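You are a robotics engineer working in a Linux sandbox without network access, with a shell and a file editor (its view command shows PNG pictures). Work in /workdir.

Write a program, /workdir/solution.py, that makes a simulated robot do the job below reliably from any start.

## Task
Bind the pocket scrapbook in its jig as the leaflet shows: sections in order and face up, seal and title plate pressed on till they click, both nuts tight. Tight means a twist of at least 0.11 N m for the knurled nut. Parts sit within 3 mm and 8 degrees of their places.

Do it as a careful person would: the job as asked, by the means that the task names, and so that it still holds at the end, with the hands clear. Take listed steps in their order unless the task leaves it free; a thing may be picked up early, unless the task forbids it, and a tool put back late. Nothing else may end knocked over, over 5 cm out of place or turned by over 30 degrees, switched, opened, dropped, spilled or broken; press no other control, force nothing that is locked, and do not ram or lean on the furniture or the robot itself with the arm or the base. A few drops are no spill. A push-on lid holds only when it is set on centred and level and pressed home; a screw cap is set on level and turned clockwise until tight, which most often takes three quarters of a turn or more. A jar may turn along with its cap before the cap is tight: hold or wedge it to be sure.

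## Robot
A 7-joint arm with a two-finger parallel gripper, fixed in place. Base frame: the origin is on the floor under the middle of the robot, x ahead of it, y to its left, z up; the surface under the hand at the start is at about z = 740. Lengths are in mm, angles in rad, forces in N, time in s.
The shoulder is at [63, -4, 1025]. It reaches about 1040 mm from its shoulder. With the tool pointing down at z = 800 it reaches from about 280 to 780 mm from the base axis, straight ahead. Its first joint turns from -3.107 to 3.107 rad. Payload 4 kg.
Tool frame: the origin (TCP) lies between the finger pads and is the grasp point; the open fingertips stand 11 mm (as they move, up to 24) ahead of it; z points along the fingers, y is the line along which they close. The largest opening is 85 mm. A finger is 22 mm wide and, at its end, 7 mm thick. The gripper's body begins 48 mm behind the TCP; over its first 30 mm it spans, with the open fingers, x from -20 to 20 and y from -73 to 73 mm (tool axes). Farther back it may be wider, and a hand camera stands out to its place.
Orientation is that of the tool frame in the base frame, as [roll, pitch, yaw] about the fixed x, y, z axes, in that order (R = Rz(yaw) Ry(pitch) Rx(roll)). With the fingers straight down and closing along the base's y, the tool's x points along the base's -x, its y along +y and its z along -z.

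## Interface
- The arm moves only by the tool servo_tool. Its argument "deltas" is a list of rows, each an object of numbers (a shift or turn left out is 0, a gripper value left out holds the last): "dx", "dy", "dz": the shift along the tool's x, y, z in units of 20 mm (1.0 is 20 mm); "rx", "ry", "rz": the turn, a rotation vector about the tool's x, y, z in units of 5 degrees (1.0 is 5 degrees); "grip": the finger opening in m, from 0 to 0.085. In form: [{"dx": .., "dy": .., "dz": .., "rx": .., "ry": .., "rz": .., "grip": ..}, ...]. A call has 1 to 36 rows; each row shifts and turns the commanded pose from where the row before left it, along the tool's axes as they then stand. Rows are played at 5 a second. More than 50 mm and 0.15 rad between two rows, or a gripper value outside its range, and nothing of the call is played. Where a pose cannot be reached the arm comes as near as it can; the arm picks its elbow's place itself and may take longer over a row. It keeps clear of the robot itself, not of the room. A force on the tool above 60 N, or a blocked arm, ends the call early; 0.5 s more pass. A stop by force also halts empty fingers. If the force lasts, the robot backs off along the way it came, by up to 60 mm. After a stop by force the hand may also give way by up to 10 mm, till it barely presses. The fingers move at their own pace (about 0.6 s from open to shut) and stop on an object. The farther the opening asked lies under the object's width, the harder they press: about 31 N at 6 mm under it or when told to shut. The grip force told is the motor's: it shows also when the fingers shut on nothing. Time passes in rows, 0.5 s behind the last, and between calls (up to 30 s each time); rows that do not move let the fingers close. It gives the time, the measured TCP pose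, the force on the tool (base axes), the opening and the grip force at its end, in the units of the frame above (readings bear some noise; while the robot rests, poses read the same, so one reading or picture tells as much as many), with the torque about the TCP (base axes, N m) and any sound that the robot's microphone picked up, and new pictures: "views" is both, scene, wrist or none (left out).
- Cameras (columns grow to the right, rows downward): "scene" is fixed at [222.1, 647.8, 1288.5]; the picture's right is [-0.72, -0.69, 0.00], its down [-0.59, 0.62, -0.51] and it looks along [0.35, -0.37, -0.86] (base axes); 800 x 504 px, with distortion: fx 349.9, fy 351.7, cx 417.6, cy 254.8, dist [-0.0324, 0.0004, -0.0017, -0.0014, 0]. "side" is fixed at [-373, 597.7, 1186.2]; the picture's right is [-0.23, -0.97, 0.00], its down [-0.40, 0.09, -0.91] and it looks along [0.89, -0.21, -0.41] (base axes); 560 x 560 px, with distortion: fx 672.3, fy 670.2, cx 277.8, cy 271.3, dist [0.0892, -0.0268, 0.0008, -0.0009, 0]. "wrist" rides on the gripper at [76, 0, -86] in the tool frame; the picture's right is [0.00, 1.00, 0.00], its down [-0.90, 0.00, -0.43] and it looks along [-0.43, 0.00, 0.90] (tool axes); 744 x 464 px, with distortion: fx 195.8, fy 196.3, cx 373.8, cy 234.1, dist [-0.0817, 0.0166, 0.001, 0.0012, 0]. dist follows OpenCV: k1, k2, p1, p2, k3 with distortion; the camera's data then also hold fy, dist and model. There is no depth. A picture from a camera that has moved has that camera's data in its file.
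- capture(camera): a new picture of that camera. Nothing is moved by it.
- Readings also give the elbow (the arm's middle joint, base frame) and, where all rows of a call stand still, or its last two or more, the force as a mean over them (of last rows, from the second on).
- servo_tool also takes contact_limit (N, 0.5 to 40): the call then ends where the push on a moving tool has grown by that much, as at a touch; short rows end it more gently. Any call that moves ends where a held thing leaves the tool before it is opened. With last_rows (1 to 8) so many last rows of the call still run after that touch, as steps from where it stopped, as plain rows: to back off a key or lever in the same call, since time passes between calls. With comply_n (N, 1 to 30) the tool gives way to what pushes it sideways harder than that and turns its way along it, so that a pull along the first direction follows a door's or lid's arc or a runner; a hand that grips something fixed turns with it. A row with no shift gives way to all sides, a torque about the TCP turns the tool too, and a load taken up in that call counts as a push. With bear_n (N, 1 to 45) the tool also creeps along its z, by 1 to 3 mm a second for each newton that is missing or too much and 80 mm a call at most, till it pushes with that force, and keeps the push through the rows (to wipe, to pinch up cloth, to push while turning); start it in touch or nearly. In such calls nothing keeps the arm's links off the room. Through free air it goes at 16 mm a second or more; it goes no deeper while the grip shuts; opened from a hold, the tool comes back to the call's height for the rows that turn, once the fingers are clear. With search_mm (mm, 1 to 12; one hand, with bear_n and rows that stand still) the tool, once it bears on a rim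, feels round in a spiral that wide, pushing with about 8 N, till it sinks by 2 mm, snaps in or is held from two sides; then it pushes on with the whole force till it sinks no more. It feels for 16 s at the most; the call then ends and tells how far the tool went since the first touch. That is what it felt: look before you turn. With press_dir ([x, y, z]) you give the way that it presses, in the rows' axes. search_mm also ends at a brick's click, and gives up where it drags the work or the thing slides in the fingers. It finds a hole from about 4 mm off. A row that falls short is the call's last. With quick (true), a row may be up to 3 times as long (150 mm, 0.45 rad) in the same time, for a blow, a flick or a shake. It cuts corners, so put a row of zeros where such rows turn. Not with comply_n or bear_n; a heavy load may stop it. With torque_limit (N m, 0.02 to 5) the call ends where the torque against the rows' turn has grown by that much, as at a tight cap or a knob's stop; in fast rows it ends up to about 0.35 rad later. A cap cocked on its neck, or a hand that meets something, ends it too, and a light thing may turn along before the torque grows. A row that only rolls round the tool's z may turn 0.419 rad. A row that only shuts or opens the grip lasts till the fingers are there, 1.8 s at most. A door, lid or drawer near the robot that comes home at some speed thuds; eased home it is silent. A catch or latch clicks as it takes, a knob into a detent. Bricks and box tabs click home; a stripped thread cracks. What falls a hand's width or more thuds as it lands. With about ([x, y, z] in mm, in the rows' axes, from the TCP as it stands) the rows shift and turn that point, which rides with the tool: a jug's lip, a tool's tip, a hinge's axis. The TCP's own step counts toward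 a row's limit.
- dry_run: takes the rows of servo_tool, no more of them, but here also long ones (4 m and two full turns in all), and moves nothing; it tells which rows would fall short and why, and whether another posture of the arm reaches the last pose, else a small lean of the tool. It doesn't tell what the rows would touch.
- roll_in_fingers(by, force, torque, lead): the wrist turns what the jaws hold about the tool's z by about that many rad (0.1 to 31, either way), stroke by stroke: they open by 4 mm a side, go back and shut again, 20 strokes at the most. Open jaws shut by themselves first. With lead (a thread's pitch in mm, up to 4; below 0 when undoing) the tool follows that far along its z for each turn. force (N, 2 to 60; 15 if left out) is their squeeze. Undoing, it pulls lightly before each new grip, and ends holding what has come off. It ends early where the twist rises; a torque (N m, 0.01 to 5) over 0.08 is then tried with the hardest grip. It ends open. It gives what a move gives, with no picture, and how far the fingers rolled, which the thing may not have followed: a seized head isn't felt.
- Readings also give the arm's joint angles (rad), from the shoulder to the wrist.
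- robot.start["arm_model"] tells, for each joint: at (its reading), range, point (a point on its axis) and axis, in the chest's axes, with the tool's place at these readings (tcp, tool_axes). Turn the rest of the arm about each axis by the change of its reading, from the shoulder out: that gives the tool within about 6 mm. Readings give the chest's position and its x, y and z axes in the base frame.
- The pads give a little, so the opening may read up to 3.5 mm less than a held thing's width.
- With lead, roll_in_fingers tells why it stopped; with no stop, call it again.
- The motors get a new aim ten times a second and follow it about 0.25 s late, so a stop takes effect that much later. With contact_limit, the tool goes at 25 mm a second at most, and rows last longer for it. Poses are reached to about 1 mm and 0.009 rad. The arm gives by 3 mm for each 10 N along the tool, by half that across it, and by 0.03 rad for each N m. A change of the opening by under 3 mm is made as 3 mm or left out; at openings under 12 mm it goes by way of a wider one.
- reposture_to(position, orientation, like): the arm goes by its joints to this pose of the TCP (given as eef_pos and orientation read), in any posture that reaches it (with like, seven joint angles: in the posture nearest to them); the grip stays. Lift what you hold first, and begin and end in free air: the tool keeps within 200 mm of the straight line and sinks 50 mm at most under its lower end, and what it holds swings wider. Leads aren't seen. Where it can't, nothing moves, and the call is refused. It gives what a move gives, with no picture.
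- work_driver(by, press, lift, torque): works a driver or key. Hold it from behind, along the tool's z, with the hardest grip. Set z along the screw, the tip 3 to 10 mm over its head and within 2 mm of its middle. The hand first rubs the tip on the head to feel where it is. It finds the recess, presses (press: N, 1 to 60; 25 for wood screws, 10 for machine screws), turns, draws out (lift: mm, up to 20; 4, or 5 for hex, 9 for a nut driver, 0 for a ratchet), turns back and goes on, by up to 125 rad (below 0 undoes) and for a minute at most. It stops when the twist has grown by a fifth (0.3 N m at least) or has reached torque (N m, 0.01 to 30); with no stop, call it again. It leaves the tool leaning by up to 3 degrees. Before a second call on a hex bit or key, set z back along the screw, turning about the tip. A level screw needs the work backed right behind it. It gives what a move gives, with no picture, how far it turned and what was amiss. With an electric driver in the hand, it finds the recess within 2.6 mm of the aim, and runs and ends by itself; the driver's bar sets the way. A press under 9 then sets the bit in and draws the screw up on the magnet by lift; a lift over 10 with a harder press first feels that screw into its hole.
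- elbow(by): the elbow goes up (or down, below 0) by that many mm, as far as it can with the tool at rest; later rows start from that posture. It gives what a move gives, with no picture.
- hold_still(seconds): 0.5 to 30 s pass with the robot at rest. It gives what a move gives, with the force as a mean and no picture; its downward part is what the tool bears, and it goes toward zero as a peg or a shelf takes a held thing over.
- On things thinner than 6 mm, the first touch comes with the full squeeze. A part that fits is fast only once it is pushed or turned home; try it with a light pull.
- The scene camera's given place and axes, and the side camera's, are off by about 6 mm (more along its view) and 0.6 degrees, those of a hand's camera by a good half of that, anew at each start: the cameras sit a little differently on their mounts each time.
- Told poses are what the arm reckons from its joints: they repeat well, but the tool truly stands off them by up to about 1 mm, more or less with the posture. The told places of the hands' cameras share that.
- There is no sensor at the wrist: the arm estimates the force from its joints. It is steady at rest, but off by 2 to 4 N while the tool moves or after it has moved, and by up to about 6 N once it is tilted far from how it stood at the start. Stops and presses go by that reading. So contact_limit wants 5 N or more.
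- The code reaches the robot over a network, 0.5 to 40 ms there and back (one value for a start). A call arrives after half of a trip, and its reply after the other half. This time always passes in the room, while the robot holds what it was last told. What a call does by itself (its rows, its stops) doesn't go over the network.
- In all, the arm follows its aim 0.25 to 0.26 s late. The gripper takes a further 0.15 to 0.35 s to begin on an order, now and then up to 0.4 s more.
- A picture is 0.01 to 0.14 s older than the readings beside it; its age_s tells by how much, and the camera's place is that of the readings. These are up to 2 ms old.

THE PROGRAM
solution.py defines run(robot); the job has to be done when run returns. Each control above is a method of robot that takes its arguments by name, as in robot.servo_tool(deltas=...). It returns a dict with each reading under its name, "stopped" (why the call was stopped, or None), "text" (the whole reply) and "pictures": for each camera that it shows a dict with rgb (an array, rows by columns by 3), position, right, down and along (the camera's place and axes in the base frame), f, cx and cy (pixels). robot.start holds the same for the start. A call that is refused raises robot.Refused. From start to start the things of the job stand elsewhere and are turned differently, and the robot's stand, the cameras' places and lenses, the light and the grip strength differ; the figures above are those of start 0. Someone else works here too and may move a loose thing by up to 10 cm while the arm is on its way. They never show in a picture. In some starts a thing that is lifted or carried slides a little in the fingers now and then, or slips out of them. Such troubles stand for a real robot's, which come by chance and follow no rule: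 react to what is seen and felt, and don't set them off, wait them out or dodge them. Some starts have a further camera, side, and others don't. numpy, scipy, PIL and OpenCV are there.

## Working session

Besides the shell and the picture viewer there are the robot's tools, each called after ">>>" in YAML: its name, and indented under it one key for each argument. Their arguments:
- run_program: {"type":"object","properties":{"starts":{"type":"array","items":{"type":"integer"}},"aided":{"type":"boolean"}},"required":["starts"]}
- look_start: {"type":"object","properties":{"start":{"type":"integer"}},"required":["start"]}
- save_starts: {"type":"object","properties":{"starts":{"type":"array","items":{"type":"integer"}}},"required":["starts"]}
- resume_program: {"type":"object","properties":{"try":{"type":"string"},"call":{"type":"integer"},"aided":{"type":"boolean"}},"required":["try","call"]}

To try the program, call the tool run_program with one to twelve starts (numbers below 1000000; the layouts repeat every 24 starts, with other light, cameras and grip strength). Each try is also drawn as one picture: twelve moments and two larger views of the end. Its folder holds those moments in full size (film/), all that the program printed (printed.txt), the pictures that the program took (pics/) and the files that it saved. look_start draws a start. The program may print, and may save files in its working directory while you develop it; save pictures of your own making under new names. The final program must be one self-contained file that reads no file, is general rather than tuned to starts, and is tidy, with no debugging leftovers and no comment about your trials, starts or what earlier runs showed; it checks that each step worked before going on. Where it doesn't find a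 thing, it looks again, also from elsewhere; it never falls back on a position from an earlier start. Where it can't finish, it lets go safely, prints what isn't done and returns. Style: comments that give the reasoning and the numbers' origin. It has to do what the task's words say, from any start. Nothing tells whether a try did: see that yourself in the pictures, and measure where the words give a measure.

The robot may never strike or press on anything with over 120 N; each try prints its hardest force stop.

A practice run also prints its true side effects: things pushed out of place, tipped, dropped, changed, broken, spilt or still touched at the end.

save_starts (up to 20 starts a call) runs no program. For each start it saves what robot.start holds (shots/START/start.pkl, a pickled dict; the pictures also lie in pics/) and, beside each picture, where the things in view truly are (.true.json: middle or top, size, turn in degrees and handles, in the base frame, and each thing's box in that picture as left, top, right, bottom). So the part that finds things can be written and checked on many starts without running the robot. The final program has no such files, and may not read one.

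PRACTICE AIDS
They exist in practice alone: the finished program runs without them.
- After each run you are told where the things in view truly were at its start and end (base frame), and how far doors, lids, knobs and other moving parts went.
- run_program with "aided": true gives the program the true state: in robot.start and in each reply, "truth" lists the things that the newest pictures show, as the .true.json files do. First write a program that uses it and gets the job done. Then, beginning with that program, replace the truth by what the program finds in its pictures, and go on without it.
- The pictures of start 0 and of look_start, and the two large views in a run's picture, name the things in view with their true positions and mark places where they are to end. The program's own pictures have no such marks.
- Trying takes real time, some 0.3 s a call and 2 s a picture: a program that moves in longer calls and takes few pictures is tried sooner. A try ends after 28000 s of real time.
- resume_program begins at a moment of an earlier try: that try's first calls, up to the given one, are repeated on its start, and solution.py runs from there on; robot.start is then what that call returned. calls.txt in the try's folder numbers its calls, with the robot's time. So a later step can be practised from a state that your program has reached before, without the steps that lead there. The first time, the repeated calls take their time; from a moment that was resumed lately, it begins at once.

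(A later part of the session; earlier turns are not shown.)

```bash
cd /workdir; sed -n 420,816p src/60_job.py
```

```text
            if any(alike(pose, start, 10, 0.2) and way @ unit(tried) > 0.9 for start, tried in self.dragged):
                continue
            for end in list(relief.slide(part, pose, way, inset))[4::5]:
                if min(here - 15, -110) < stock.layout.local(end.p)[1] < max(here + 15, 130):  # well on the table
                    ends.append((cost + level_gap(end.p, pose.p) + 30 * (eighth % 4 > 0) + 400 * end.tilt, end))
        for _, end in sorted(ends, key=lambda pair: pair[0]):
            if choose_grasp(part, end, stock, relief, most=90):
                yield end
            else:
                others.append(end)
        yield from sorted(others, key=lambda end: 400 * end.tilt + level_gap(end.p, SHOULDER) / 4)

    def drag(self, part, track):
        """Draws a part that no grasp gets at to where one does, by fingertips pressed on its face."""
        arm, stock, pose = self.arm, self.stock, track.pose
        opening, relief = 20 if min(part.half) > 20 else 0, Relief(stock, pose.p)
        on_book = part.small and self.book.height_at(pose.p)  # the light book would slide along
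        for end in () if on_book else self.drag_ends(part, pose, relief):
            way = at_height(end.p - pose.p, 0)
            # Pressed near its high edge, a leaning part would take along what it leans on.
            spots = [-unit(pose.R[2] * (1, 1, 0))] * (pose.tilt > 0.04) + [np.zeros(3), unit(way) @ pose.R]
            for spot, degrees in itertools.product(spots, (0,) if part.small else range(0, 51, 10)):
                point = pose(0.6 * spot * (*part.half, 0))
                R = downward(bearing(pose.p - SHOULDER)) @ turn((0, math.radians(degrees), 0))
                start = Pose(point - R @ (-FINGER_HALF * (degrees > 0), 0, fingertip(opening)), R)
                tools = [start.shifted(by) for by in (10 * UP, 50 * UP, 10 * UP + way / 2, 10 * UP + way)]
                if (all(map(in_reach, [start] + tools)) and crowding(tools, opening, point, stock) < 20
                        and relief.depth(np.vstack([tool(hand_points(opening)) for tool in tools])) < 0):
                    self.dragged.append((pose, way))
                    self.travel(tools[1], grip=opening)
                    if arm.feel(start.shifted(-12 * UP), step=4):
                        arm.wipe(way, 6.0)
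                    arm.rise(30)
                    stock.forget(part, track)
                    stock.last_seen, self.searched = end, []
                    return
        track.strikes += 1
        track.failed.clear()

    # ------------------------------------------------------------ keeping track of the book

    def placing_poses(self, part):
        """Poses over the book with the hand turned as it is when it sets this part."""
        book = self.book.pose
        return [Pose(at_height(book.p, OVER_POSTS + 20), book.R @ downward(side)) for side in part.sides]

    def view_book(self, part):
        """Looks at the book from two sides. With the hand turned as it is for the part, the arm's errors cancel."""
        arm, poses = self.arm, self.placing_poses(part)
        if any(alike(arm.aim.at_height(pose.p[2]), pose, 45, 0.6) for pose in poses) and arm.opening > 20:
            arm.move(arm.aim.at_height(poses[0].p[2]), step=20)
        else:
            self.travel(min(poses, key=lambda pose: abs(stance(pose)[0])), grip=70)
        first = arm.look()
        aside = min((arm.aim.R[:, 1], -arm.aim.R[:, 1]), key=lambda way: way @ self.book.pose.R @ (1, 1, 0))
        arm.move(arm.aim.shifted(45 * aside - 30 * arm.aim.R[:, 0]))
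        self.book_views = [first, arm.look()]
        return self.book_views

    def measure_book(self, part):
        book = self.book
        for _ in range(2):
            if not any(alike(view.tool, pose, 45, 0.6) for view in self.book_views for pose in self.placing_poses(part)):
                self.view_book(part)
            fit = book.fit(self.book_views, book.pose)
            if book.bears_out(fit):
                book.stand_at(fit.pose)
                return
            self.refind_book()

    def past_load(self, view):
        if self.grasp:
            view.blank((self.arm.pose @ self.held)(self.grasp.part.corners()))
        return view

    def refind_book(self):
        """Looks for the book from high up and from two sides. True if someone has moved it."""
        arm, book = self.arm, self.book
        before, R = book.pose, arm.aim.R if self.grasp else downward(book.pose.yaw + math.pi / 2)
        self.book_views = []
        for height in (OVER_POSTS + 55, OVER_POSTS + 55, OVER_POSTS + 130):
            arm.move(arm.aim.at_height(height))
            expected, views = book.pose, []
            for side in (-50, 50):
                arm.move(Pose(at_height(expected.p + R @ (-85, side, 0), height), R))
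                views.append(self.past_load(arm.look()))
            fit = book.search(views)
            if fit.support > 0.5:
                book.stand_at(fit.pose)
                if level_gap(fit.pose.p, expected.p) < 15:
                    return not alike(book.pose, before, 3, 0.04)
        raise Setback("the book is not in sight")

    def book_is_there(self, view):
        """Whether a picture past the held part shows the book where it was. If not, the hand goes to look for it."""
        fit = self.book.fit([self.past_load(view)], self.book.pose)
        if not self.wary or fit.shown < 0.15 or self.book.bears_out(fit):
            return True
        self.arm.rise(12, step=6)
        self.wary = self.refind_book()
        return False

    # ------------------------------------------------------------ building the book

    def offer(self, part, height, nudge=(0, 0, 0)):
        """Holds the part this high over its seat, lined up with it; returns the tool's pose at the seat."""
        arm, book = self.arm, self.book

        def seated():
            return self.tool_for(book.seat(part).shifted(book.pose.R @ nudge).spun(self.spin))

        if not self.grasp:
            self.measure_book(part)
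            self.fetch(part)
            self.wary, way = True, at_height(seated().p - arm.aim.p, 0)
            if np.linalg.norm(way) > GATE:
                gate = seated().shifted(-GATE * unit(way))
                self.carry(gate.at_height(self.lowest(gate)))
            self.book_is_there(arm.look())
        for _ in range(3):
            self.fetch(part)
            tool = seated().shifted(height * UP)
            self.carry(tool.at_height(max(tool.p[2] + 3, min(self.lowest(tool), tool.p[2] + 8))))
            view = arm.look()
            self.check_hold(view)
            if self.book_is_there(view):
                arm.settle(seated().shifted(height * UP))
                return seated()
        raise Setback("the book doesn't stay in its place")

    def short_of(self, seated):
        return self.arm.pose.p[2] - seated.p[2]

    def lay_back_cover(self):
        arm, book = self.arm, self.book
        for nudge in NUDGES:
            seated = self.offer(BACK, BRACKET_HEIGHT + 3, 0.7 * np.array(nudge))
            if arm.feel(seated.shifted(-6 * UP), step=2) and self.short_of(seated) < 2.8:
                break
            arm.rise(12)
        else:
            raise Setback("the back cover doesn't go between the brackets")
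        self.let_go()
        fit = BACK.fit(self.view_book(BACK), book.seat(BACK), ASKEW)
        # On a bracket's top one side would lie 5 mm high, a tilt of 0.045 at the least.
        if fit.quality < BACK.least or not alike(fit.pose, book.seat(BACK), 2.5, 0.025):
            self.stock.put(BACK, self.track, fit.pose)
            raise Setback("the back cover doesn't lie between the brackets")
        book.layers.append(BACK)
        book.stand_at(fit.pose)

    def slide_on(self, part):
        arm, free = self.arm, POST_HEIGHT - self.book.top
        for nudge in NUDGES:
            seated = self.offer(part, free + 3, nudge)
            # A board that misses one post only turns between the fingers, and too lightly to be felt.
            if arm.feel(seated.shifted((free - 6) * UP), step=2) or self.check_hold(view := arm.look()):
                arm.rise(12, step=6)
                self.check_hold(arm.look())
            elif self.book_is_there(view):
                break
        else:
            raise Setback(f"the {part.name} doesn't go onto the posts")
        # The fingertips reach under the part, so it slides the last few mm by itself.
        tips = seated(hand_points(round(arm.opening)))[:, 2].min()
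        arm.feel(seated.shifted(max(JIG_TOP + self.book.top + 1 - tips, 0) * UP), step=5)
        self.let_go()

    def lies_home(self, part):
        """Whether a board lies flat in the book. One that has stuck on the posts is pushed down."""
        book = self.book
        for _ in range(3):
            views, seat = self.view_book(part), book.seat(part)
            fit = part.on_book(views, seat)
            if fit.support < 0.4 or not book.on_posts(part, fit.pose):
                return False
            if alike(fit.pose, seat, 2.2, 0.05):
                return True
            # The pictures show it stuck, or leave it open whether this is the board beneath.
            height = self.push_down(book.pose((POSTS[0, 0] + 3, 0, book.top + part.thick)), [10])
            if height < 2:
                return height > -0.7 * part.thick
        return False

    def fell_home(self, part):
        """Whether a board that left the fingers over the posts has gone down on them, and not beside them."""
        book, stock, last = self.book, self.stock, self.stock.last_seen
        if self.grasp or not last or not book.on_posts(part, last):
            return False
        for track in stock.note(self.look_closely(last.p), part, last.p, 130, self.rests(part)):
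            if book.on_posts(part, track.pose):
                stock.forget(part, track)
            elif track.quality > 0.68 and stock.likeliest(part) == (part, track):
                return False
        return self.lies_home(part)

    def thread(self, part):
        """Gets a board or the strip onto the posts and down."""
        if not self.fell_home(part):
            self.slide_on(part)
            self.stock.last_seen = self.book.seat(part)
            if not self.lies_home(part):
                self.refind_book()
                raise Setback(f"the {part.name} doesn't lie flat in the book")
        self.book.layers.append(part)

    def touch(self, point):
        """Comes down on a point of the book with shut fingers; returns how much higher they meet it."""
        arm, self.book_views = self.arm, []
        tool = Pose(point + fingertip(0) * UP, downward(bearing(arm.aim.R[:, 0])))
        self.travel(tool.at_height(OVER_POSTS + fingertip(0)), grip=0)
        arm.feel(tool.shifted(-4 * UP), step=3)
        return self.short_of(tool)

    def push_down(self, point, forces):
        """Presses on a point of the book, harder and harder until a click is heard. Returns what touch does."""
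        height = self.touch(point)
        for force in forces:
            if not self.arm.clicked:
                self.arm.bear(force)
        self.arm.rise(15)
        return height

    def look_at_seal(self):
        """The pose of the seal in its frame. With the fingers hanging beside the book, the camera gets near it."""
        seat, R = self.book.seat(SEAL), downward(self.book.pose.yaw + math.pi / 2)
        self.travel(Pose(seat.p + 60 * UP - R @ CAMERA_ON_HAND, R), grip=50)
        view = self.arm.look()
        if SEAL.likeness(view, seat) < 0.5:
            raise Setback("the seal doesn't lie face up in its frame")
        return SEAL.close_up(view, seat)

    def align_seal(self, grasp):
        """Takes the seal again where it lies askew, and turns it by strokes that keep the fingers off the posts."""
        arm, seat = self.arm, self.book.seat(SEAL)
        for _ in range(4):
            pose = self.look_at_seal()
            error = wrap(pose.yaw - seat.yaw)
            if abs(error) < math.radians(4.5) and level_gap(pose.p, seat.p) < 2.2:
                return
            strokes = math.ceil(abs(error) / math.radians(55)) or 1
            for point in [pose.p] + [seat.p] * (strokes - 1):
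                # Higher than before, so that the jaws close on the seal and not on the frame.
                start, end = (grasp.over(Pose.level(p, seat.yaw + way * error / strokes / 2), 3)
                              for p, way in ((point, 1), (seat.p, -1)))
                self.travel(start.shifted(12 * UP), grip=grasp.opening)
                arm.feel(start)
                arm.grip(SEAL.width - 10)
                arm.rise(4)
                arm.settle(end.shifted(4 * UP))
                arm.feel(end, step=2)
                arm.grip(grasp.opening)
        raise Setback("the seal doesn't stay upright in its frame")

    def press_on(self, part):
        """The fingers can't follow an emblem into its frame, so they set it there and then press on its top."""
        arm, book = self.arm, self.book
        for _ in range(3):
            seated = self.offer(part, 6)
            arm.clicked = False
            if arm.feel(seated.shifted(-6 * UP), step=2):
                break
            arm.rise(20)
        else:
            raise Setback(f"the {part.name} doesn't meet the front cover")
        grasp = self.grasp
        self.let_go()
        self.stock.last_seen = book.seat(part)
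        if part is SEAL:
            self.align_seal(grasp)
        self.push_down(book.seat(part).p, (12, 24, 33))  # a push fit takes 30 N at the most
        if not arm.clicked:
            raise Setback(f"the {part.name} doesn't click")
        arm.clicked = False
        book.emblems.append(part)

    def set_nut(self):
        """Sets a nut on the next post, where it drops 5 mm over the cone before its thread takes.

        Once it has dropped it must not be lifted, for it would take the light book along. So the post's tip is first
        felt with the nut's face: that height tells a drop, however the nut sits in the fingers.
        """
        arm, free = self.arm, POST_HEIGHT - self.book.top
        seated = self.offer(NUT, free + 8)
        aside = seated.shifted(seated.R @ (0, 5.3, 0))
        arm.move(aside.shifted((free + 8) * UP))
        if not arm.feel(aside, step=2) or self.short_of(seated) < free - 3.5:
            raise Setback("the nut meets no post")
        tip = seated.at_height(arm.pose.p[2])
        for nudge in NUT_NUDGES:
            tool = tip.shifted(tip.R @ nudge)
            arm.move(arm.aim.at_height(tip.p[2] + 3))
            arm.settle(tool.shifted(3 * UP))
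            if not arm.feel(tool.shifted(-free * UP), step=2):
                raise Setback("the nut meets no post")
            arm.bear(8)
            if self.short_of(tip) < -2.5:
                self.stock.last_seen = arm.pose @ self.held
                self.let_go()
                return
        raise Setback("the nut doesn't go onto its post")

    def round_post(self, point):
        """The tool's pose for turning a nut. The fingers sweep over the seal, which stands 4 mm over the strip."""
        height = JIG_TOP + self.book.top + 7 + fingertip(NUT.width)
        return Pose(at_height(point, height), downward(bearing(self.arm.aim.R[:, 0])))

    def nut_is_on(self):
        """Whether the nut that was last seen over the next post is on it. The jaws tell by its width."""
        arm, last, post = self.arm, self.stock.last_seen, self.book.seat(NUT).p
        if self.grasp or not last or level_gap(last.p, post) > 4:
            return False
        self.push_down(post, [8])
        self.travel(self.round_post(post).shifted(25 * UP), grip=30)
        arm.feel(self.round_post(post), step=5)
        arm.grip(NUT.width - 4)
        found = arm.opening > NUT.width - 2.5
        arm.grip(26)
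        return found

    def screw_on_nut(self):
        arm, book, stock = self.arm, self.book, self.stock
        if not self.nut_is_on():
            self.set_nut()
        post, felt = book.seat(NUT).p, stock.last_seen.p
        for _ in range(7):  # it takes six turns
            arm.settle(self.round_post((post + felt) / 2))
            arm.roll(by=10, lead=NUT_PITCH, torque=NUT_TORQUE)
            if arm.stopped:
                break
            felt = arm.pose.p
        slipped_at = re.search(r"at about ([\d.]+) N m", arm.stopped)
        twist = NUT_TORQUE if "torque asked" in arm.stopped else float(slipped_at[1]) if slipped_at else 0.0
        if twist < 1.2 * TIGHT or self.touch(post) > 2.5:
            raise Setback("the nut isn't tight")
        arm.rise(15)
        book.nuts.append(POSTS[len(book.nuts)])
        stock.disturbed.discard(NUT)

    # ------------------------------------------------------------ setbacks

    def recover(self):
        """After a setback: notes where a lost part went, lifts the hand clear, and sets down what it holds."""
        arm, strained, self.book_views = self.arm, self.arm.strained, []
        if self.grasp and (not self.holding() or "left the tool" in arm.stopped):
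            self.stock.last_seen, self.grasp = arm.pose @ self.held, None
        if not self.grasp and arm.reply["grip_force"] > 3:  # jaws that have shut on a post would lift the book
            arm.grip(arm.opening + 10)
        with contextlib.suppress(Setback):
            clear = self.lowest(arm.aim) if self.grasp else OVER_POSTS + fingertip(0)
            arm.feel(arm.aim.at_height(max(clear, arm.aim.p[2])), step=5)
            if strained:
                arm.move(arm.aim.at_height(SHOULDER[2] - 40))
        if strained or arm.strained:
            arm.straighten()
        if self.grasp:
            self.set_aside()

    def attempt(self, step, *arguments):
        """Tries a step until it works. Returns None then, and otherwise what stood in its way."""
        patience = 12
        while patience > 0:
            try:
                step(*arguments)
                self.stock.last_seen = None
                return None
            except (Setback, self.arm.robot.Refused) as setback:
                reason = str(setback)
                patience -= 4 if isinstance(setback, Missing) else 1
            for _ in range(3):
                with contextlib.suppress(Setback, self.arm.robot.Refused):
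                    self.recover()
                    break
        return reason

    def withdraw(self):
        """Lets go of what the hand may still hold, once that rests on something, and lifts the hand clear."""
        with contextlib.suppress(Setback):
            if self.grasp:
                self.arm.feel(self.arm.aim.at_height(TABLE), step=5)
                self.let_go()
        with contextlib.suppress(Setback):
            self.arm.move(self.arm.aim.at_height(max(self.arm.aim.p[2], OVER_POSTS + 100)))


def run(robot):
    job = Job(robot)
    steps = [("finding the jig", job.find_jig), ("back cover", job.lay_back_cover),
             ("telling the sections apart", job.survey_boards),
             *((board.name, job.thread, board) for board in BOARDS),
             ("title plate", job.press_on, PLATE), ("seal", job.press_on, SEAL), ("brass strip", job.thread, STRIP),
             ("first nut", job.screw_on_nut), ("second nut", job.screw_on_nut)]
    trouble = None
    while steps and not (trouble := job.attempt(*steps[0][1:])):
        steps.pop(0)
    job.withdraw()
    print(f"Stopped, as {trouble}. Not done: {', '.join(step[0] for step in steps)}." if steps else "The scrapbook is bound.")
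```

```bash
cd /workdir; cat src/50_stock.py; cat dev/log.py
```

```text
# ---------------------------------------------------------------- the loose parts on the table

# What is known to be free, in the jig's frame: the table goes on some way beyond the racks at either side, and
# the leaflet leans back from about 170 mm behind the jig.
RACKS_END, FREE_SIDE, FREE_FRONT, FREE_BACK = 330.0, 410.0, -185.0, 170.0
RACK_SLOTS = box_corners((-88, 0, 88), (-70, 70), (0,))  # each row lies on two rails, 39 mm off its middle


def table_colour(view, jig):
    """The bare table's colour, which stands for the light and the camera's colour cast."""
    rgb, seen, _ = view.plan(Pose(at_height(jig.p, TABLE), jig.R), (380, 170), 2.0)
    rgb = cv2.GaussianBlur(rgb, (0, 0), 1)
    rough = cv2.GaussianBlur(np.abs(cv2.Laplacian(rgb.mean(-1), cv2.CV_32F)), (0, 0), 2)
    high, low = rgb.max(-1), rgb.min(-1)
    return np.median(rgb[seen & (high < 235) & (low > 0.68 * high) & (rough < np.percentile(rough[seen], 40))], 0)


def looks(view, pose, table):
    """What tells the boards apart, and how far this picture can be trusted with it (0 to 1).

    Pale paper burns out in full light, so only the shadiest third of the margin and of the page is used.
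    """
    rgb, seen, points = view.plan(pose, (24, 49), 1.0)
    x, y, _ = np.moveaxis(pose.local(points), -1, 0)
    margin, page = seen & (x < -13) & (np.abs(np.abs(y) - 35) > 6), seen & (x > -8)
    if margin.sum() < 150 or page.sum() < 600:
        return np.zeros(len(LOOKS_SPREAD)), 0.0
    colour = np.log((np.clip(rgb, 0, 255) + 8) / (table + 8)).astype(np.float32)

    def blurred(region, mm):
        mask = np.repeat(region[..., None], 3, -1).astype(np.float32)
        return cv2.GaussianBlur(colour * mask, (0, 0), mm) / (cv2.GaussianBlur(mask, (0, 0), mm) + 1e-6)

    def shadiest(region, mm):
        light = blurred(region, mm).mean(-1)
        return region & (light <= np.percentile(light[region], 35))

    shady_margin, shady_page = shadiest(margin, 2), shadiest(page, 10)
    paper = np.median(colour[shady_margin], 0)
    printing = (colour - blurred(page, 4))[shady_page]
    strength = np.sqrt((printing ** 2).mean()) + 0.002
    ink, hues = printing.mean(1) / strength, (printing[:, ::2] - printing[:, 1:2]) / strength
    features = np.r_[paper[::2] - paper[1], paper.mean(), hues.std(0), ink @ hues / len(ink),
                     (ink ** 3).mean() / (ink.std() + 0.01) ** 3, math.log(strength)]
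    white = (rgb[shady_page].min(-1) > 240).mean()
    clipped = np.mean([(rgb[region].max(-1) > 250).mean() for region in (shady_margin, shady_page)])
    near = min(1.0, 200 / np.linalg.norm(view.camera.p - pose.p))
    return features, (1 - white) * (1 - 0.7 * clipped) * near ** 2


# Each board's looks run from the first row, in shade, to the second, in glare. Columns: the paper's red and blue
# against its green, and its lightness; how much the print varies in red and blue; how these go with its darkness;
# how sparse the print is, and how strong. All but the sparseness stem from logarithms of the colours.
LOOKS = np.array([
    [(0.06, 0.03, -0.26, 0.43, 0.18, -0.07, -0.05, -1.02, -2.29),  # road map
     (0.03, 0.10, 0.47, 0.96, 0.30, -0.23, -0.17, -2.08, -3.33)],
    [(1.06, -0.37, -0.68, 0.72, 0.29, -0.62, 0.24, -0.42, -1.33),  # marbled
     (0.44, -0.11, 0.09, 0.73, 0.38, -0.60, 0.30, -0.82, -2.38)],
    [(-0.26, -0.26, -0.61, 0.58, 0.33, -0.15, 0.24, -1.69, -2.67),  # ledger
     (-0.20, -0.11, 0.33, 1.33, 0.14, -0.81, 0.05, -2.02, -3.23)],
    [(0.23, -1.25, -0.38, 0.13, 0.71, -0.10, 0.51, -1.33, -1.73),  # bus ticket
     (-0.03, -0.08, 0.40, 0.35, 0.47, -0.26, 0.42, -1.44, -2.48)],
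    [(0.29, 0.41, -0.78, 0.53, 0.42, 0.10, -0.27, -0.18, -1.76),  # postage
     (0.17, 0.33, 0.34, 0.68, 0.42, 0.51, -0.33, -1.29, -1.90)],
    [(0.12, -0.16, 0.01, 0.08, 0.17, -0.05, 0.13, -3.75, -2.52),  # music
     (0.01, 0.09, 0.38, 0.28, 0.82, -0.22, 0.63, -2.80, -2.00)],
    [(-0.48, 0.27, -0.39, 0.52, 0.25, 0.42, -0.17, -1.10, -2.00),  # blue patterned
     (-0.30, 0.13, 0.40, 1.21, 0.20, 0.85, -0.12, -1.63, -3.08)],
    [(0.56, -0.92, -0.38, 0.59, 1.26, -0.15, 0.36, -3.59, -1.84),  # moth
     (0.08, -0.20, 0.25, 0.32, 0.61, -0.20, 0.21, -3.68, -2.05)],
    [(0.10, -0.06, -1.06, 0.21, 0.26, -0.05, 0.10, -1.58, -2.54),  # dictionary
     (0.05, 0.05, 0.20, 0.11, 0.12, -0.02, 0.01, -2.17, -3.06)],
    [(0.44, 0.11, -0.12, 0.42, 0.46, -0.12, 0.28, -2.86, -2.40),  # shell
     (0.02, 0.11, 0.44, 0.57, 0.53, -0.49, 0.38, -3.09, -2.84)],
    [(-0.23, -0.10, -1.27, 0.12, 0.23, -0.05, 0.20, -0.85, -1.58),  # front cover
     (-0.20, -0.08, -0.78, 0.21, 0.67, -0.19, 0.55, -1.17, -1.42)],
])
LOOKS_SPREAD = np.array((0.04, 0.05, 0.29, 0.06, 0.08, 0.05, 0.06, 0.51, 0.34))


def misfit(features):
    """For each board, how unlike it these looks are. One stray feature counts for little."""
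    offset, span = (features - LOOKS[:, 0]) / LOOKS_SPREAD, (LOOKS[:, 1] - LOOKS[:, 0]) / LOOKS_SPREAD
    glare = np.clip((offset * span).sum(-1) / (span ** 2).sum(-1), -0.15, 1.15)
    return 3 * np.log1p((offset - glare[:, None] * span) ** 2 / 5).sum(-1)


MOST_DOUBT = 25.0  # true sightings stay under 20
CLEAR_LEAD = 12.0  # of a naming over the next best; good pictures give 15 to 60


class Track:
    """A thing seen on the table, and what all its pictures say."""

    def __init__(self, pose):
        self.pose, self.quality = pose, 0.0
        self.strikes = 0  # close looks and grips that didn't bear it out
        self.failed = []  # tool poses and openings with which it wasn't seen or couldn't be taken
        # Until a picture shows its print, it is a poor likeness of every board.
        self.misfits, self.weight = np.full(len(BOARDS), 1.2), 0.1

    def learn(self, features, weight):
        # The best pictures count far more than the many from afar.
        self.misfits, self.weight = self.misfits + weight ** 2 * misfit(features), self.weight + weight ** 2

    def doubt(self, part):
        doubt = 20 * (1 - self.quality) + 5 * self.strikes
        if part in BOARDS:  # what it is more like some other board counts twice
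            doubt += (2 * self.misfits[BOARDS.index(part)] - self.misfits.min()) / self.weight
        return doubt


class Stock:
    """The parts that still lie about. The boards share one list, and are told apart all together."""

    def __init__(self, book, table):
        self.book, self.table = book, table
        self.layout = book.pose  # where the jig stood at first, which tells where the table is free
        self.boards = []
        self.others = {form: [] for part in (BACK, PLATE, SEAL, STRIP, NUT) for form in (part, *part.upset)}
        self.last_seen = None  # the last pose of the part in work, if it is no longer where it was laid out
        self.disturbed = set()  # parts that the jaws have closed on, or that were sought in vain
        self.bare = []  # free points of the table
        self.racks = []
        self.tray = []  # the top of the emblems' tray, once that is seen

    def tracks(self, part):
        return self.others.get(part, self.boards)

    def note(self, view, part, centre, half, rests):
        """Searches a picture for parts of this kind, and returns the tracks of those seen."""
        seen, eye = [], view.camera.p
        aimed_at = [track for track in self.tracks(part) if level_gap(track.pose.p, centre) < 10]
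        fits = part.sightings(view, centre, half, rests, [track.pose for track in aimed_at], bool(self.last_seen))
        for fit in part.distinct([fit for fit in fits if self.possible(part, fit.pose, eye)], eye):
            features, weight = looks(view, fit.pose, self.table) if part in BOARDS else (None, 0.0)

            def same(track):
                contrary = weight and weight * (misfit(features)[track.misfits.argmin()] - misfit(features).min())
                return (level_gap(track.pose.p, fit.pose.p) < part.spacing and track not in seen
                        and (alike(track.pose, fit.pose, 6, 0.1) or contrary < 4))

            track = next(filter(same, self.tracks(part)), None)
            if track is None:
                if self.off_table(view, part, fit.pose):
                    continue
                track = Track(self.last_seen or self.layout)
                self.tracks(part).append(track)
            if track in aimed_at or fit.quality > track.quality:
                track.pose, track.quality = part.nearest(fit.pose, track.pose), max(track.quality, fit.quality)
            if weight:
                track.learn(features, weight * fit.quality)
            seen.append(track)
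        return seen

    def possible(self, part, pose, eye):
        """Only the book is high enough to prop a part up steeply, or far over the racks. A small part can't lean far."""
        prop = self.book.height_at(pose.p, max(part.half))
        highest = max(prop + 25 if part.small else (JIG_TOP + POST_HEIGHT + 15) * (prop > 0), RAILS + 25)
        return (TABLE - 5 < pose.p[2] < highest and pose.tilt < (1.3 if prop else part.most_tilt)
                and not self.book.explains(part, pose, eye))

    def doubts(self, part):
        """The wanted parts of this kind, and a row of doubts for each: about every track, then about having none."""
        wanted = [board for board in BOARDS if board not in self.book.layers] if part in BOARDS else [part]
        rows = [[track.doubt(p) for track in self.tracks(part)] + [MOST_DOUBT] * len(wanted) for p in wanted]
        return wanted, np.array(rows, ndmin=2)

    def named(self, part):
        """The track of each part of this kind that has one."""
        tracks, (wanted, doubts) = self.tracks(part), self.doubts(part)
        return {p: tracks[column] for p, column in zip(wanted, linear_sum_assignment(doubts)[1]) if column < len(tracks)}

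    def unclear(self):
        """The tracks that would get other names, or lose theirs, at little cost."""
        doubts, tracks = self.doubts(BOARDS[0])[1], set()
        rows, columns = linear_sum_assignment(doubts)
        for row, column in zip(rows, columns):
            changed = doubts.copy()
            changed[row, column if column < len(self.boards) else slice(len(self.boards), None)] = 1e3
            others = linear_sum_assignment(changed)[1]
            if changed[rows, others].sum() - doubts[rows, columns].sum() < CLEAR_LEAD or column >= len(self.boards):
                tracks.update(columns[columns != others], others[columns != others])
        return [track for k, track in enumerate(self.boards) if k in tracks]

    def likeliest(self, part):
        """The form in which the part most likely lies, and its track; None if it has none."""
        found = [(form, track) for form in (part, *part.upset) if (track := self.named(form).get(form))]
        return min(found, key=lambda pair: pair[1].doubt(pair[0]) + 5 * (pair[0] is not part), default=None)

    def lying(self):
        """All parts that are known to lie about, with their tracks."""
        pairs = [*self.named(BOARDS[0]).items(), *((part, t) for part, tracks in self.others.items() for t in tracks)]
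        return [(part, track) for part, track in pairs if track.strikes < 2]

    def blocks(self, without):
        """The tops of the racks, the tray and the parts, as poses and half sizes, but for what was seen at one place."""
        floors = [(rack.at_height(RACK_FLOOR), (122, 123)) for rack in self.racks]
        rails = [(rack.at_height(RAILS) @ Pose((0, y, 0)), (120, 4)) for rack in self.racks for y in (-109, -31, 31, 109)]
        parts = [(track.pose, part.half) for part, track in self.lying() if level_gap(track.pose.p, without) > 8]
        return floors + rails + self.tray + parts

    def put(self, part, track, pose):
        track.pose, track.strikes, track.failed = pose, 0, []
        self.tracks(part).append(track)

    def forget(self, part, track):
        self.tracks(part).remove(track)

    def start_over(self, part):
        """Drops the tracks that were given up, so that a new search judges those places afresh."""
        self.disturbed.add(part)
        for form in (part, *part.upset):
            self.tracks(form)[:] = [track for track in self.tracks(form) if track.strikes < 2]

    def note_tray(self, plate):
        """A title plate that lies as it was laid out tells where the tray is. The seal is on it, the same way up."""
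        if not self.last_seen and abs(plate.p[2] - PLATE.thick - RAILS) < 1.5:
            self.others[SEAL] = [Track(plate @ Pose((-64, 0, SEAL.thick - PLATE.thick)))]
            self.tray = [((plate @ Pose((-32, 0, 0))).at_height(TRAY), (50, 23))]

    def note_racks(self):
        """Each of the two racks stands where its slots suit the most boards."""
        points, self.racks = np.array([track.pose.p for track in self.named(BOARDS[0]).values()]), []
        while len(points) >= 3:
            racks = [Pose.level(point, self.layout.yaw + yaw) @ Pose(-slot)
                     for point, slot, yaw in itertools.product(points, RACK_SLOTS, np.arange(-0.9, 0.9, 0.01))]
            gaps = np.array([np.linalg.norm((rack(RACK_SLOTS)[:, None] - points)[..., :2], axis=-1).min(0) for rack in racks])
            chosen = np.minimum(gaps, 8).sum(1).argmin()
            if (gaps[chosen] < 8).sum() < 3:
                return
            self.racks.append(racks[chosen])
            points = points[gaps[chosen] >= 8]

    def table_top(self, view, centre, half):
        """Points at the table's height round centre, and how far (mm) each lies inside the bare table."""
        plan = Plan(view, at_height(centre, TABLE), half, 2.0)
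        hue = np.log(cv2.GaussianBlur(np.maximum(plan.rgb, 0), (0, 0), 1.5) + 8) - np.log(self.table + 8)
        bare = plan.seen & (plan.steepness < 0.05) & (np.ptp(hue, axis=-1) < 0.2)
        room = plan.step * cv2.distanceTransform(np.pad(bare, 1).astype(np.uint8), cv2.DIST_L2, 5)[1:-1, 1:-1]
        # The leaflet, a wall and the floor are as plain as the table, but don't join up with what lies round the racks.
        patches = cv2.connectedComponents((room > 3).astype(np.uint8))[1]
        x, y, _ = np.moveaxis(self.layout.local(plan.points), -1, 0)
        round_racks = (room > 3) & (np.abs(x) < RACKS_END) & (FREE_FRONT + 35 < y) & (y < FREE_BACK)
        return plan.points, room * np.isin(patches, patches[round_racks])

    def note_bare(self, view):
        """Notes points of the table, between the racks' front and back, with room for a board."""
        points, room = (grid[::10, ::10] for grid in self.table_top(view, view.camera.p, 480))
        self.bare += [point for point in points[room > 64] if np.all(np.abs(self.layout.local(point)[:2]) < (560, 130))]

    def off_table(self, view, part, pose):
        """Whether this is on the leaflet or beyond the table's edge: so far out, a real part has the table round it."""
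        if FREE_FRONT < self.layout.local(pose.p)[1] < FREE_BACK:
            return False
        foot = pose.along_sight(view.camera.p, TABLE).p
        points, room = self.table_top(view, foot, 300)
        return (room[np.abs(np.linalg.norm(points - foot, axis=-1) - max(part.half) - 13) < 8] > 0).mean() < 0.25


# ---- dev logging
import json,os,sys,time,traceback
np.set_printoptions(precision=2,suppress=True,linewidth=200)
_n=[0]; _J=[None]; _L=open('log.txt','w')
def log(*a):
    j=_J[0]; print(f"[{j.arm.reply['time_s']:.0f} c{j.arm.calls} v{_n[0]}]" if j else '',*a,file=_L,flush=True)
def save(view,tag,arm=None):
    f=f'v{_n[0]:03d}_{tag}'; _n[0]+=1
    cv2.imwrite(f+'.png',view.rgb[...,::-1].astype(np.uint8),[cv2.IMWRITE_PNG_COMPRESSION,1])
    R=view.told.R
    d=dict(position=view.told.p.tolist(),right=R[:,0].tolist(),down=R[:,1].tolist(),along=R[:,2].tolist(),f=view.focal[0],fy=view.focal[1],cx=view.middle[0],cy=view.middle[1],dist=view.dist.tolist(),opening=view.opening)
    d.update(eef=view.tool.p.tolist(),ori=Rotation.from_matrix(view.tool.R).as_euler('xyz').tolist(),mount=list(map(float,arm.mount)))
    json.dump(d,open(f+'.json','w')); view.name=f; return view
def P(p,ref=None):
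    if ref is None and _J[0].book: ref=_J[0].stock.layout if _J[0].stock else _J[0].book.pose
    q=ref.inverse()@p if ref else p
    return f"({q.p[0]:.1f},{q.p[1]:.1f},{p.p[2]:.1f} y{math.degrees(q.yaw):.1f} t{math.degrees(q.tilt):.1f})"
def hook(cls,name,after=None,before=None):
    old=getattr(cls,name) if cls else globals()[name]
    def new(*a,**k):
        if before: before(*a,**k)
        r=old(*a,**k)
        if after: after(r,*a,**k)
        return r
    if cls: setattr(cls,name,new)
    else: globals()[name]=new
Arm.calls=-1
def _read(r,self,reply):
    self.calls+=1
    if self.stopped and 'as much as was asked' not in self.stopped: log('STOP',self.stopped[:110],P(self.pose),reply['force'],self.opening)
    if 'heard' in reply.get('text',''): log('HEARD',[l for l in reply['text'].splitlines() if 'heard' in l],reply['force'])
hook(Arm,'read',_read)
def _look(r,self):
    self.calls+=1; f=sys._getframe(2)
    while f.f_code.co_name in('look_from','look_closely','new'): f=f.f_back
    save(r,f.f_code.co_name,self)
hook(Arm,'look',_look)
def _init(r,self,robot): _J[0]=self
hook(Job,'__init__',_init)
hook(Job,'calibrate',lambda r,self,*a:log('cal',r,self.book.pose.p,round(math.degrees(self.book.pose.yaw),2),self.arm.mount*[1,1,1,57.3,57.3,57.3]))
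CAP=[70]; _n0=[0]
class TooLong(Exception): pass
import pickle
_PARTS={p.name:p for p in [v for v in list(globals().values()) if isinstance(v,Part)]+BOARDS+[f for q in (STRIP,PLATE,SEAL,NUT) for f in q.upset]}
class _Pk(pickle.Pickler):
    def persistent_id(self,o): return 'C:'+o.__name__ if isinstance(o,type) and globals().get(o.__name__) is o else o.name if isinstance(o,Part) else 'ROBOT' if o is _J[0].arm.robot else 'REPLY' if o is _J[0].arm.reply else 'VIEWS' if o is _J[0].book_views else None
def _dump(job):
    with open(f'state{job.arm.calls}.pkl','wb') as f: _Pk(f).dump(job)
def _load(path,robot):
    class U(pickle.Unpickler):
        def persistent_load(self,n): return globals()[n[2:]] if n[:2]=='C:' else robot if n=='ROBOT' else robot.start if n=='REPLY' else [] if n=='VIEWS' else _PARTS[n]
    return U(open(path,'rb')).load()
def _at(self,step,*a):
    try: _dump(self)
    except Exception as e: log('nodump',e)
    _n0[0]=_n[0]; log('==',step.__name__,*[getattr(x,'name',x) for x in a],f'cpu {time.process_time():.0f}')
hook(Job,'attempt',before=_at)
def _cap(self):
    if _n[0]-_n0[0]>CAP[0]: _n0[0]=_n[0]; raise TooLong()
hook(Arm,'look',before=_cap)
def _ci(r,self,part):
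    t,g=r; log(' grasp',part.name,P(t.pose),'side',round(math.degrees(g.side)),'lean',np.degrees(stance(g.tool)[1][:2]).round(),'roll',round(math.degrees(stance(g.over(t.pose))[0])),'cover',round(g.cover,1),'open',g.opening,'at',g.over(Pose((0,0,0)))((0,0,fingertip(g.width)))[:2].round(),'doubt',round(t.doubt(part),1))
hook(Job,'close_in',_ci)
_D=open('data.jsonl','w')
def rec(kind,view,part,pose,**k):
    print(json.dumps(dict(kind=kind,view=view.name,part=part.name,p=pose.p.tolist(),R=pose.R.tolist(),table=_J[0].stock.table.tolist(),**k)),file=_D,flush=True)
def _me(r,part,views,guess):
    log('  locate q',round(r.quality,2),P(r.pose),'from',P(guess))
    for v in views: rec('measure',v,part,r.pose,q=r.quality)
hook(Part,'locate',_me)
def _note(r,self,view,part,centre,half,rests):
    for t in r: rec('note',view,part,t.pose,q=t.quality)
    if part not in BOARDS or self.last_seen: log('  note',part.name,[(P(t.pose),round(float(t.quality),2)) for t in r])
hook(Stock,'note',_note)
def _sb(r,self):
    for b in BOARDS:
        t=self.stock.named(b).get(b)
        log('  ',b.name,*((P(t.pose),'q',round(t.quality,2),'doubt',round(t.doubt(b),1),'next',round(min(t.doubt(o) for o in BOARDS if o is not b),1),'rival',round(min(o.doubt(b) for o in self.stock.boards if o is not t),1)) if t else ('NONE',)))
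    nm=self.stock.named(BOARDS[0]).values(); log('   tracks',len(self.stock.boards),'bare',len(self.stock.bare),'false',[(P(t.pose),round(float(t.quality),2),round(min(t.doubt(b) for b in BOARDS))) for t in self.stock.boards if t not in nm])
hook(Job,'survey_boards',_sb)
hook(Stock,'unclear',lambda r,self:r and log('  unclear',[P(t.pose) for t in r]))
_F=[]
hook(Part,'in_jaws',lambda r,part,view,pose,side,pads:_F.__setitem__(slice(None),[view,r]))
hook(Part,'fit',lambda r,part,views,guess,sigma,*a:(sigma is JUST_GRIPPED or sigma is UNMOVED) and _S.__setitem__(0,r))
_S=[None]
def _ch(r,self,view,first=False):
    d=self.grasp.tool@self.held; e=self.grasp.tool@self.seen
    log('  hold' if not r else '  hold MOVED',d.p,np.degrees(turn_vector(d.R)),*(('seen',e.p) if self.grasp.part.small else ()),'sup',round(_S[0].support,2),round(_F[1].support,2),'op',self.arm.opening)
    rec('held',_F[0],self.grasp.part,self.arm.pose@self.seen,q=_S[0].quality)
hook(Job,'check_hold',_ch)
hook(Book,'search',lambda r,self,views:log('  search',P(r.pose),round(r.support,2),round(r.shown,2)))
def _bf(r,self,views,guess):
    d=guess.inverse()@r.pose; log('  bookfit'+' WEAK'*(not self.bears_out(r)),len(views),d.p[:2],round(math.degrees(d.yaw),1),'sup',round(r.support,2),'shown',round(r.shown,2))
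hook(Book,'fit',_bf)
def _ob(r,part,views,seat):
    d=seat.inverse()@r.pose; log('  on_book',d.p,np.degrees(turn_vector(d.R)),'sup',round(r.support,2),'q',round(r.quality,2))
hook(Part,'on_book',_ob)
def _feel(r,self,goal,**k):
    if r or sys._getframe(2).f_code.co_name not in('reach_down','recover'): log('  feel',sys._getframe(2).f_code.co_name,r,'above goal',round(self.pose.p[2]-goal.p[2],1),'side',(self.pose.p-goal.p)[:2],'F',self.reply['force'])
hook(Arm,'feel',_feel)
hook(Arm,'bear',lambda r,self,force,**k:log('  bear',force,P(self.pose),self.reply['force'],self.clicked,*([self.reply['text'].splitlines()[:3]] if k else [])))
hook(Arm,'roll',lambda r,self,**k:log('  roll',P(self.pose),self.reply['ft_torque'],[l for l in self.reply['text'].splitlines() if any(w in l for w in('rolled','stroke','stopped'))]))
hook(Job,'set_aside',lambda r,self:log(' SET ASIDE at',P(self.track.pose)))
hook(Job,'drag',before=lambda self,part,track:log(' DRAG',part.name,P(track.pose)))
hook(Job,'set_right',before=lambda self:log(' SET RIGHT'))
hook(Job,'roomy_place',lambda r,self,*a:log('  roomy',P(r),'tool',P(self.tool_for(r)),np.degrees(stance(self.tool_for(r))[0]).round()))
hook(Arm,'wipe',lambda r,self,way,force:log('  wiped',way,P(self.pose),self.reply['force']))
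hook(Arm,'grip',lambda r,self,opening:sys._getframe(2).f_code.co_name=='grip_on' and log('  grip',round(opening),self.opening,self.reply['force']))
hook(Job,'refind_book',before=lambda *a:log(' REFIND BOOK'))
hook(Job,'touch',lambda r,self,point:log(' TOUCH',round(r,1)))
hook(Job,'reach_down',lambda r,self,track,grasp:(not r or grasp.part.small or grasp.cover<6) and log('  reach_down',r,P(track.pose),'over goal',round(track.pose.local(self.arm.pose.p)[2]-grasp.tool.p[2],1)))
hook(Job,'offer',lambda r,self,part,height,nudge=(0,0,0):(any(nudge) or part.small) and log('  offer',nudge,P(self.arm.pose),'goal',P(r)))
hook(Job,'recover',before=lambda self:log(' recover',type(sys.exc_info()[1]).__name__,P(self.arm.pose),self.arm.opening))
hook(Arm,'straighten',lambda r,self:log('  straighten swivel',round(self.swivel(),2)))
hook(Job,'nut_is_on',lambda r,self:r and log('  NUT IS ON'))
hook(Arm,'raise_elbow',before=lambda self:abs(self.swivel())>.35 and log('  elbow',round(self.swivel(),2)))
hook(Job,'look_at_seal',lambda r,self:log('  SEAL close-up',P(r,self.book.seat(SEAL))))
_oi=Setback.__init__
def _si(self,m): log('SETBACK',m); _oi(self,m)
Setback.__init__=_si
_run=run
def run(robot):
    for name in ('servo_tool','roll_in_fingers','capture'):
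        def wrapped(_f=getattr(robot,name),**k):
            try: return _f(**k)
            except robot.Refused as e: log('REFUSED',e); raise
        try: setattr(robot,name,wrapped)
        except Exception: pass
    try: _run(robot)
    except TooLong: log('TOO LONG'); print('too long')
    except Exception: log(traceback.format_exc()); print('EXCEPTION')
    log('END',f'cpu {time.process_time():.0f}')
```

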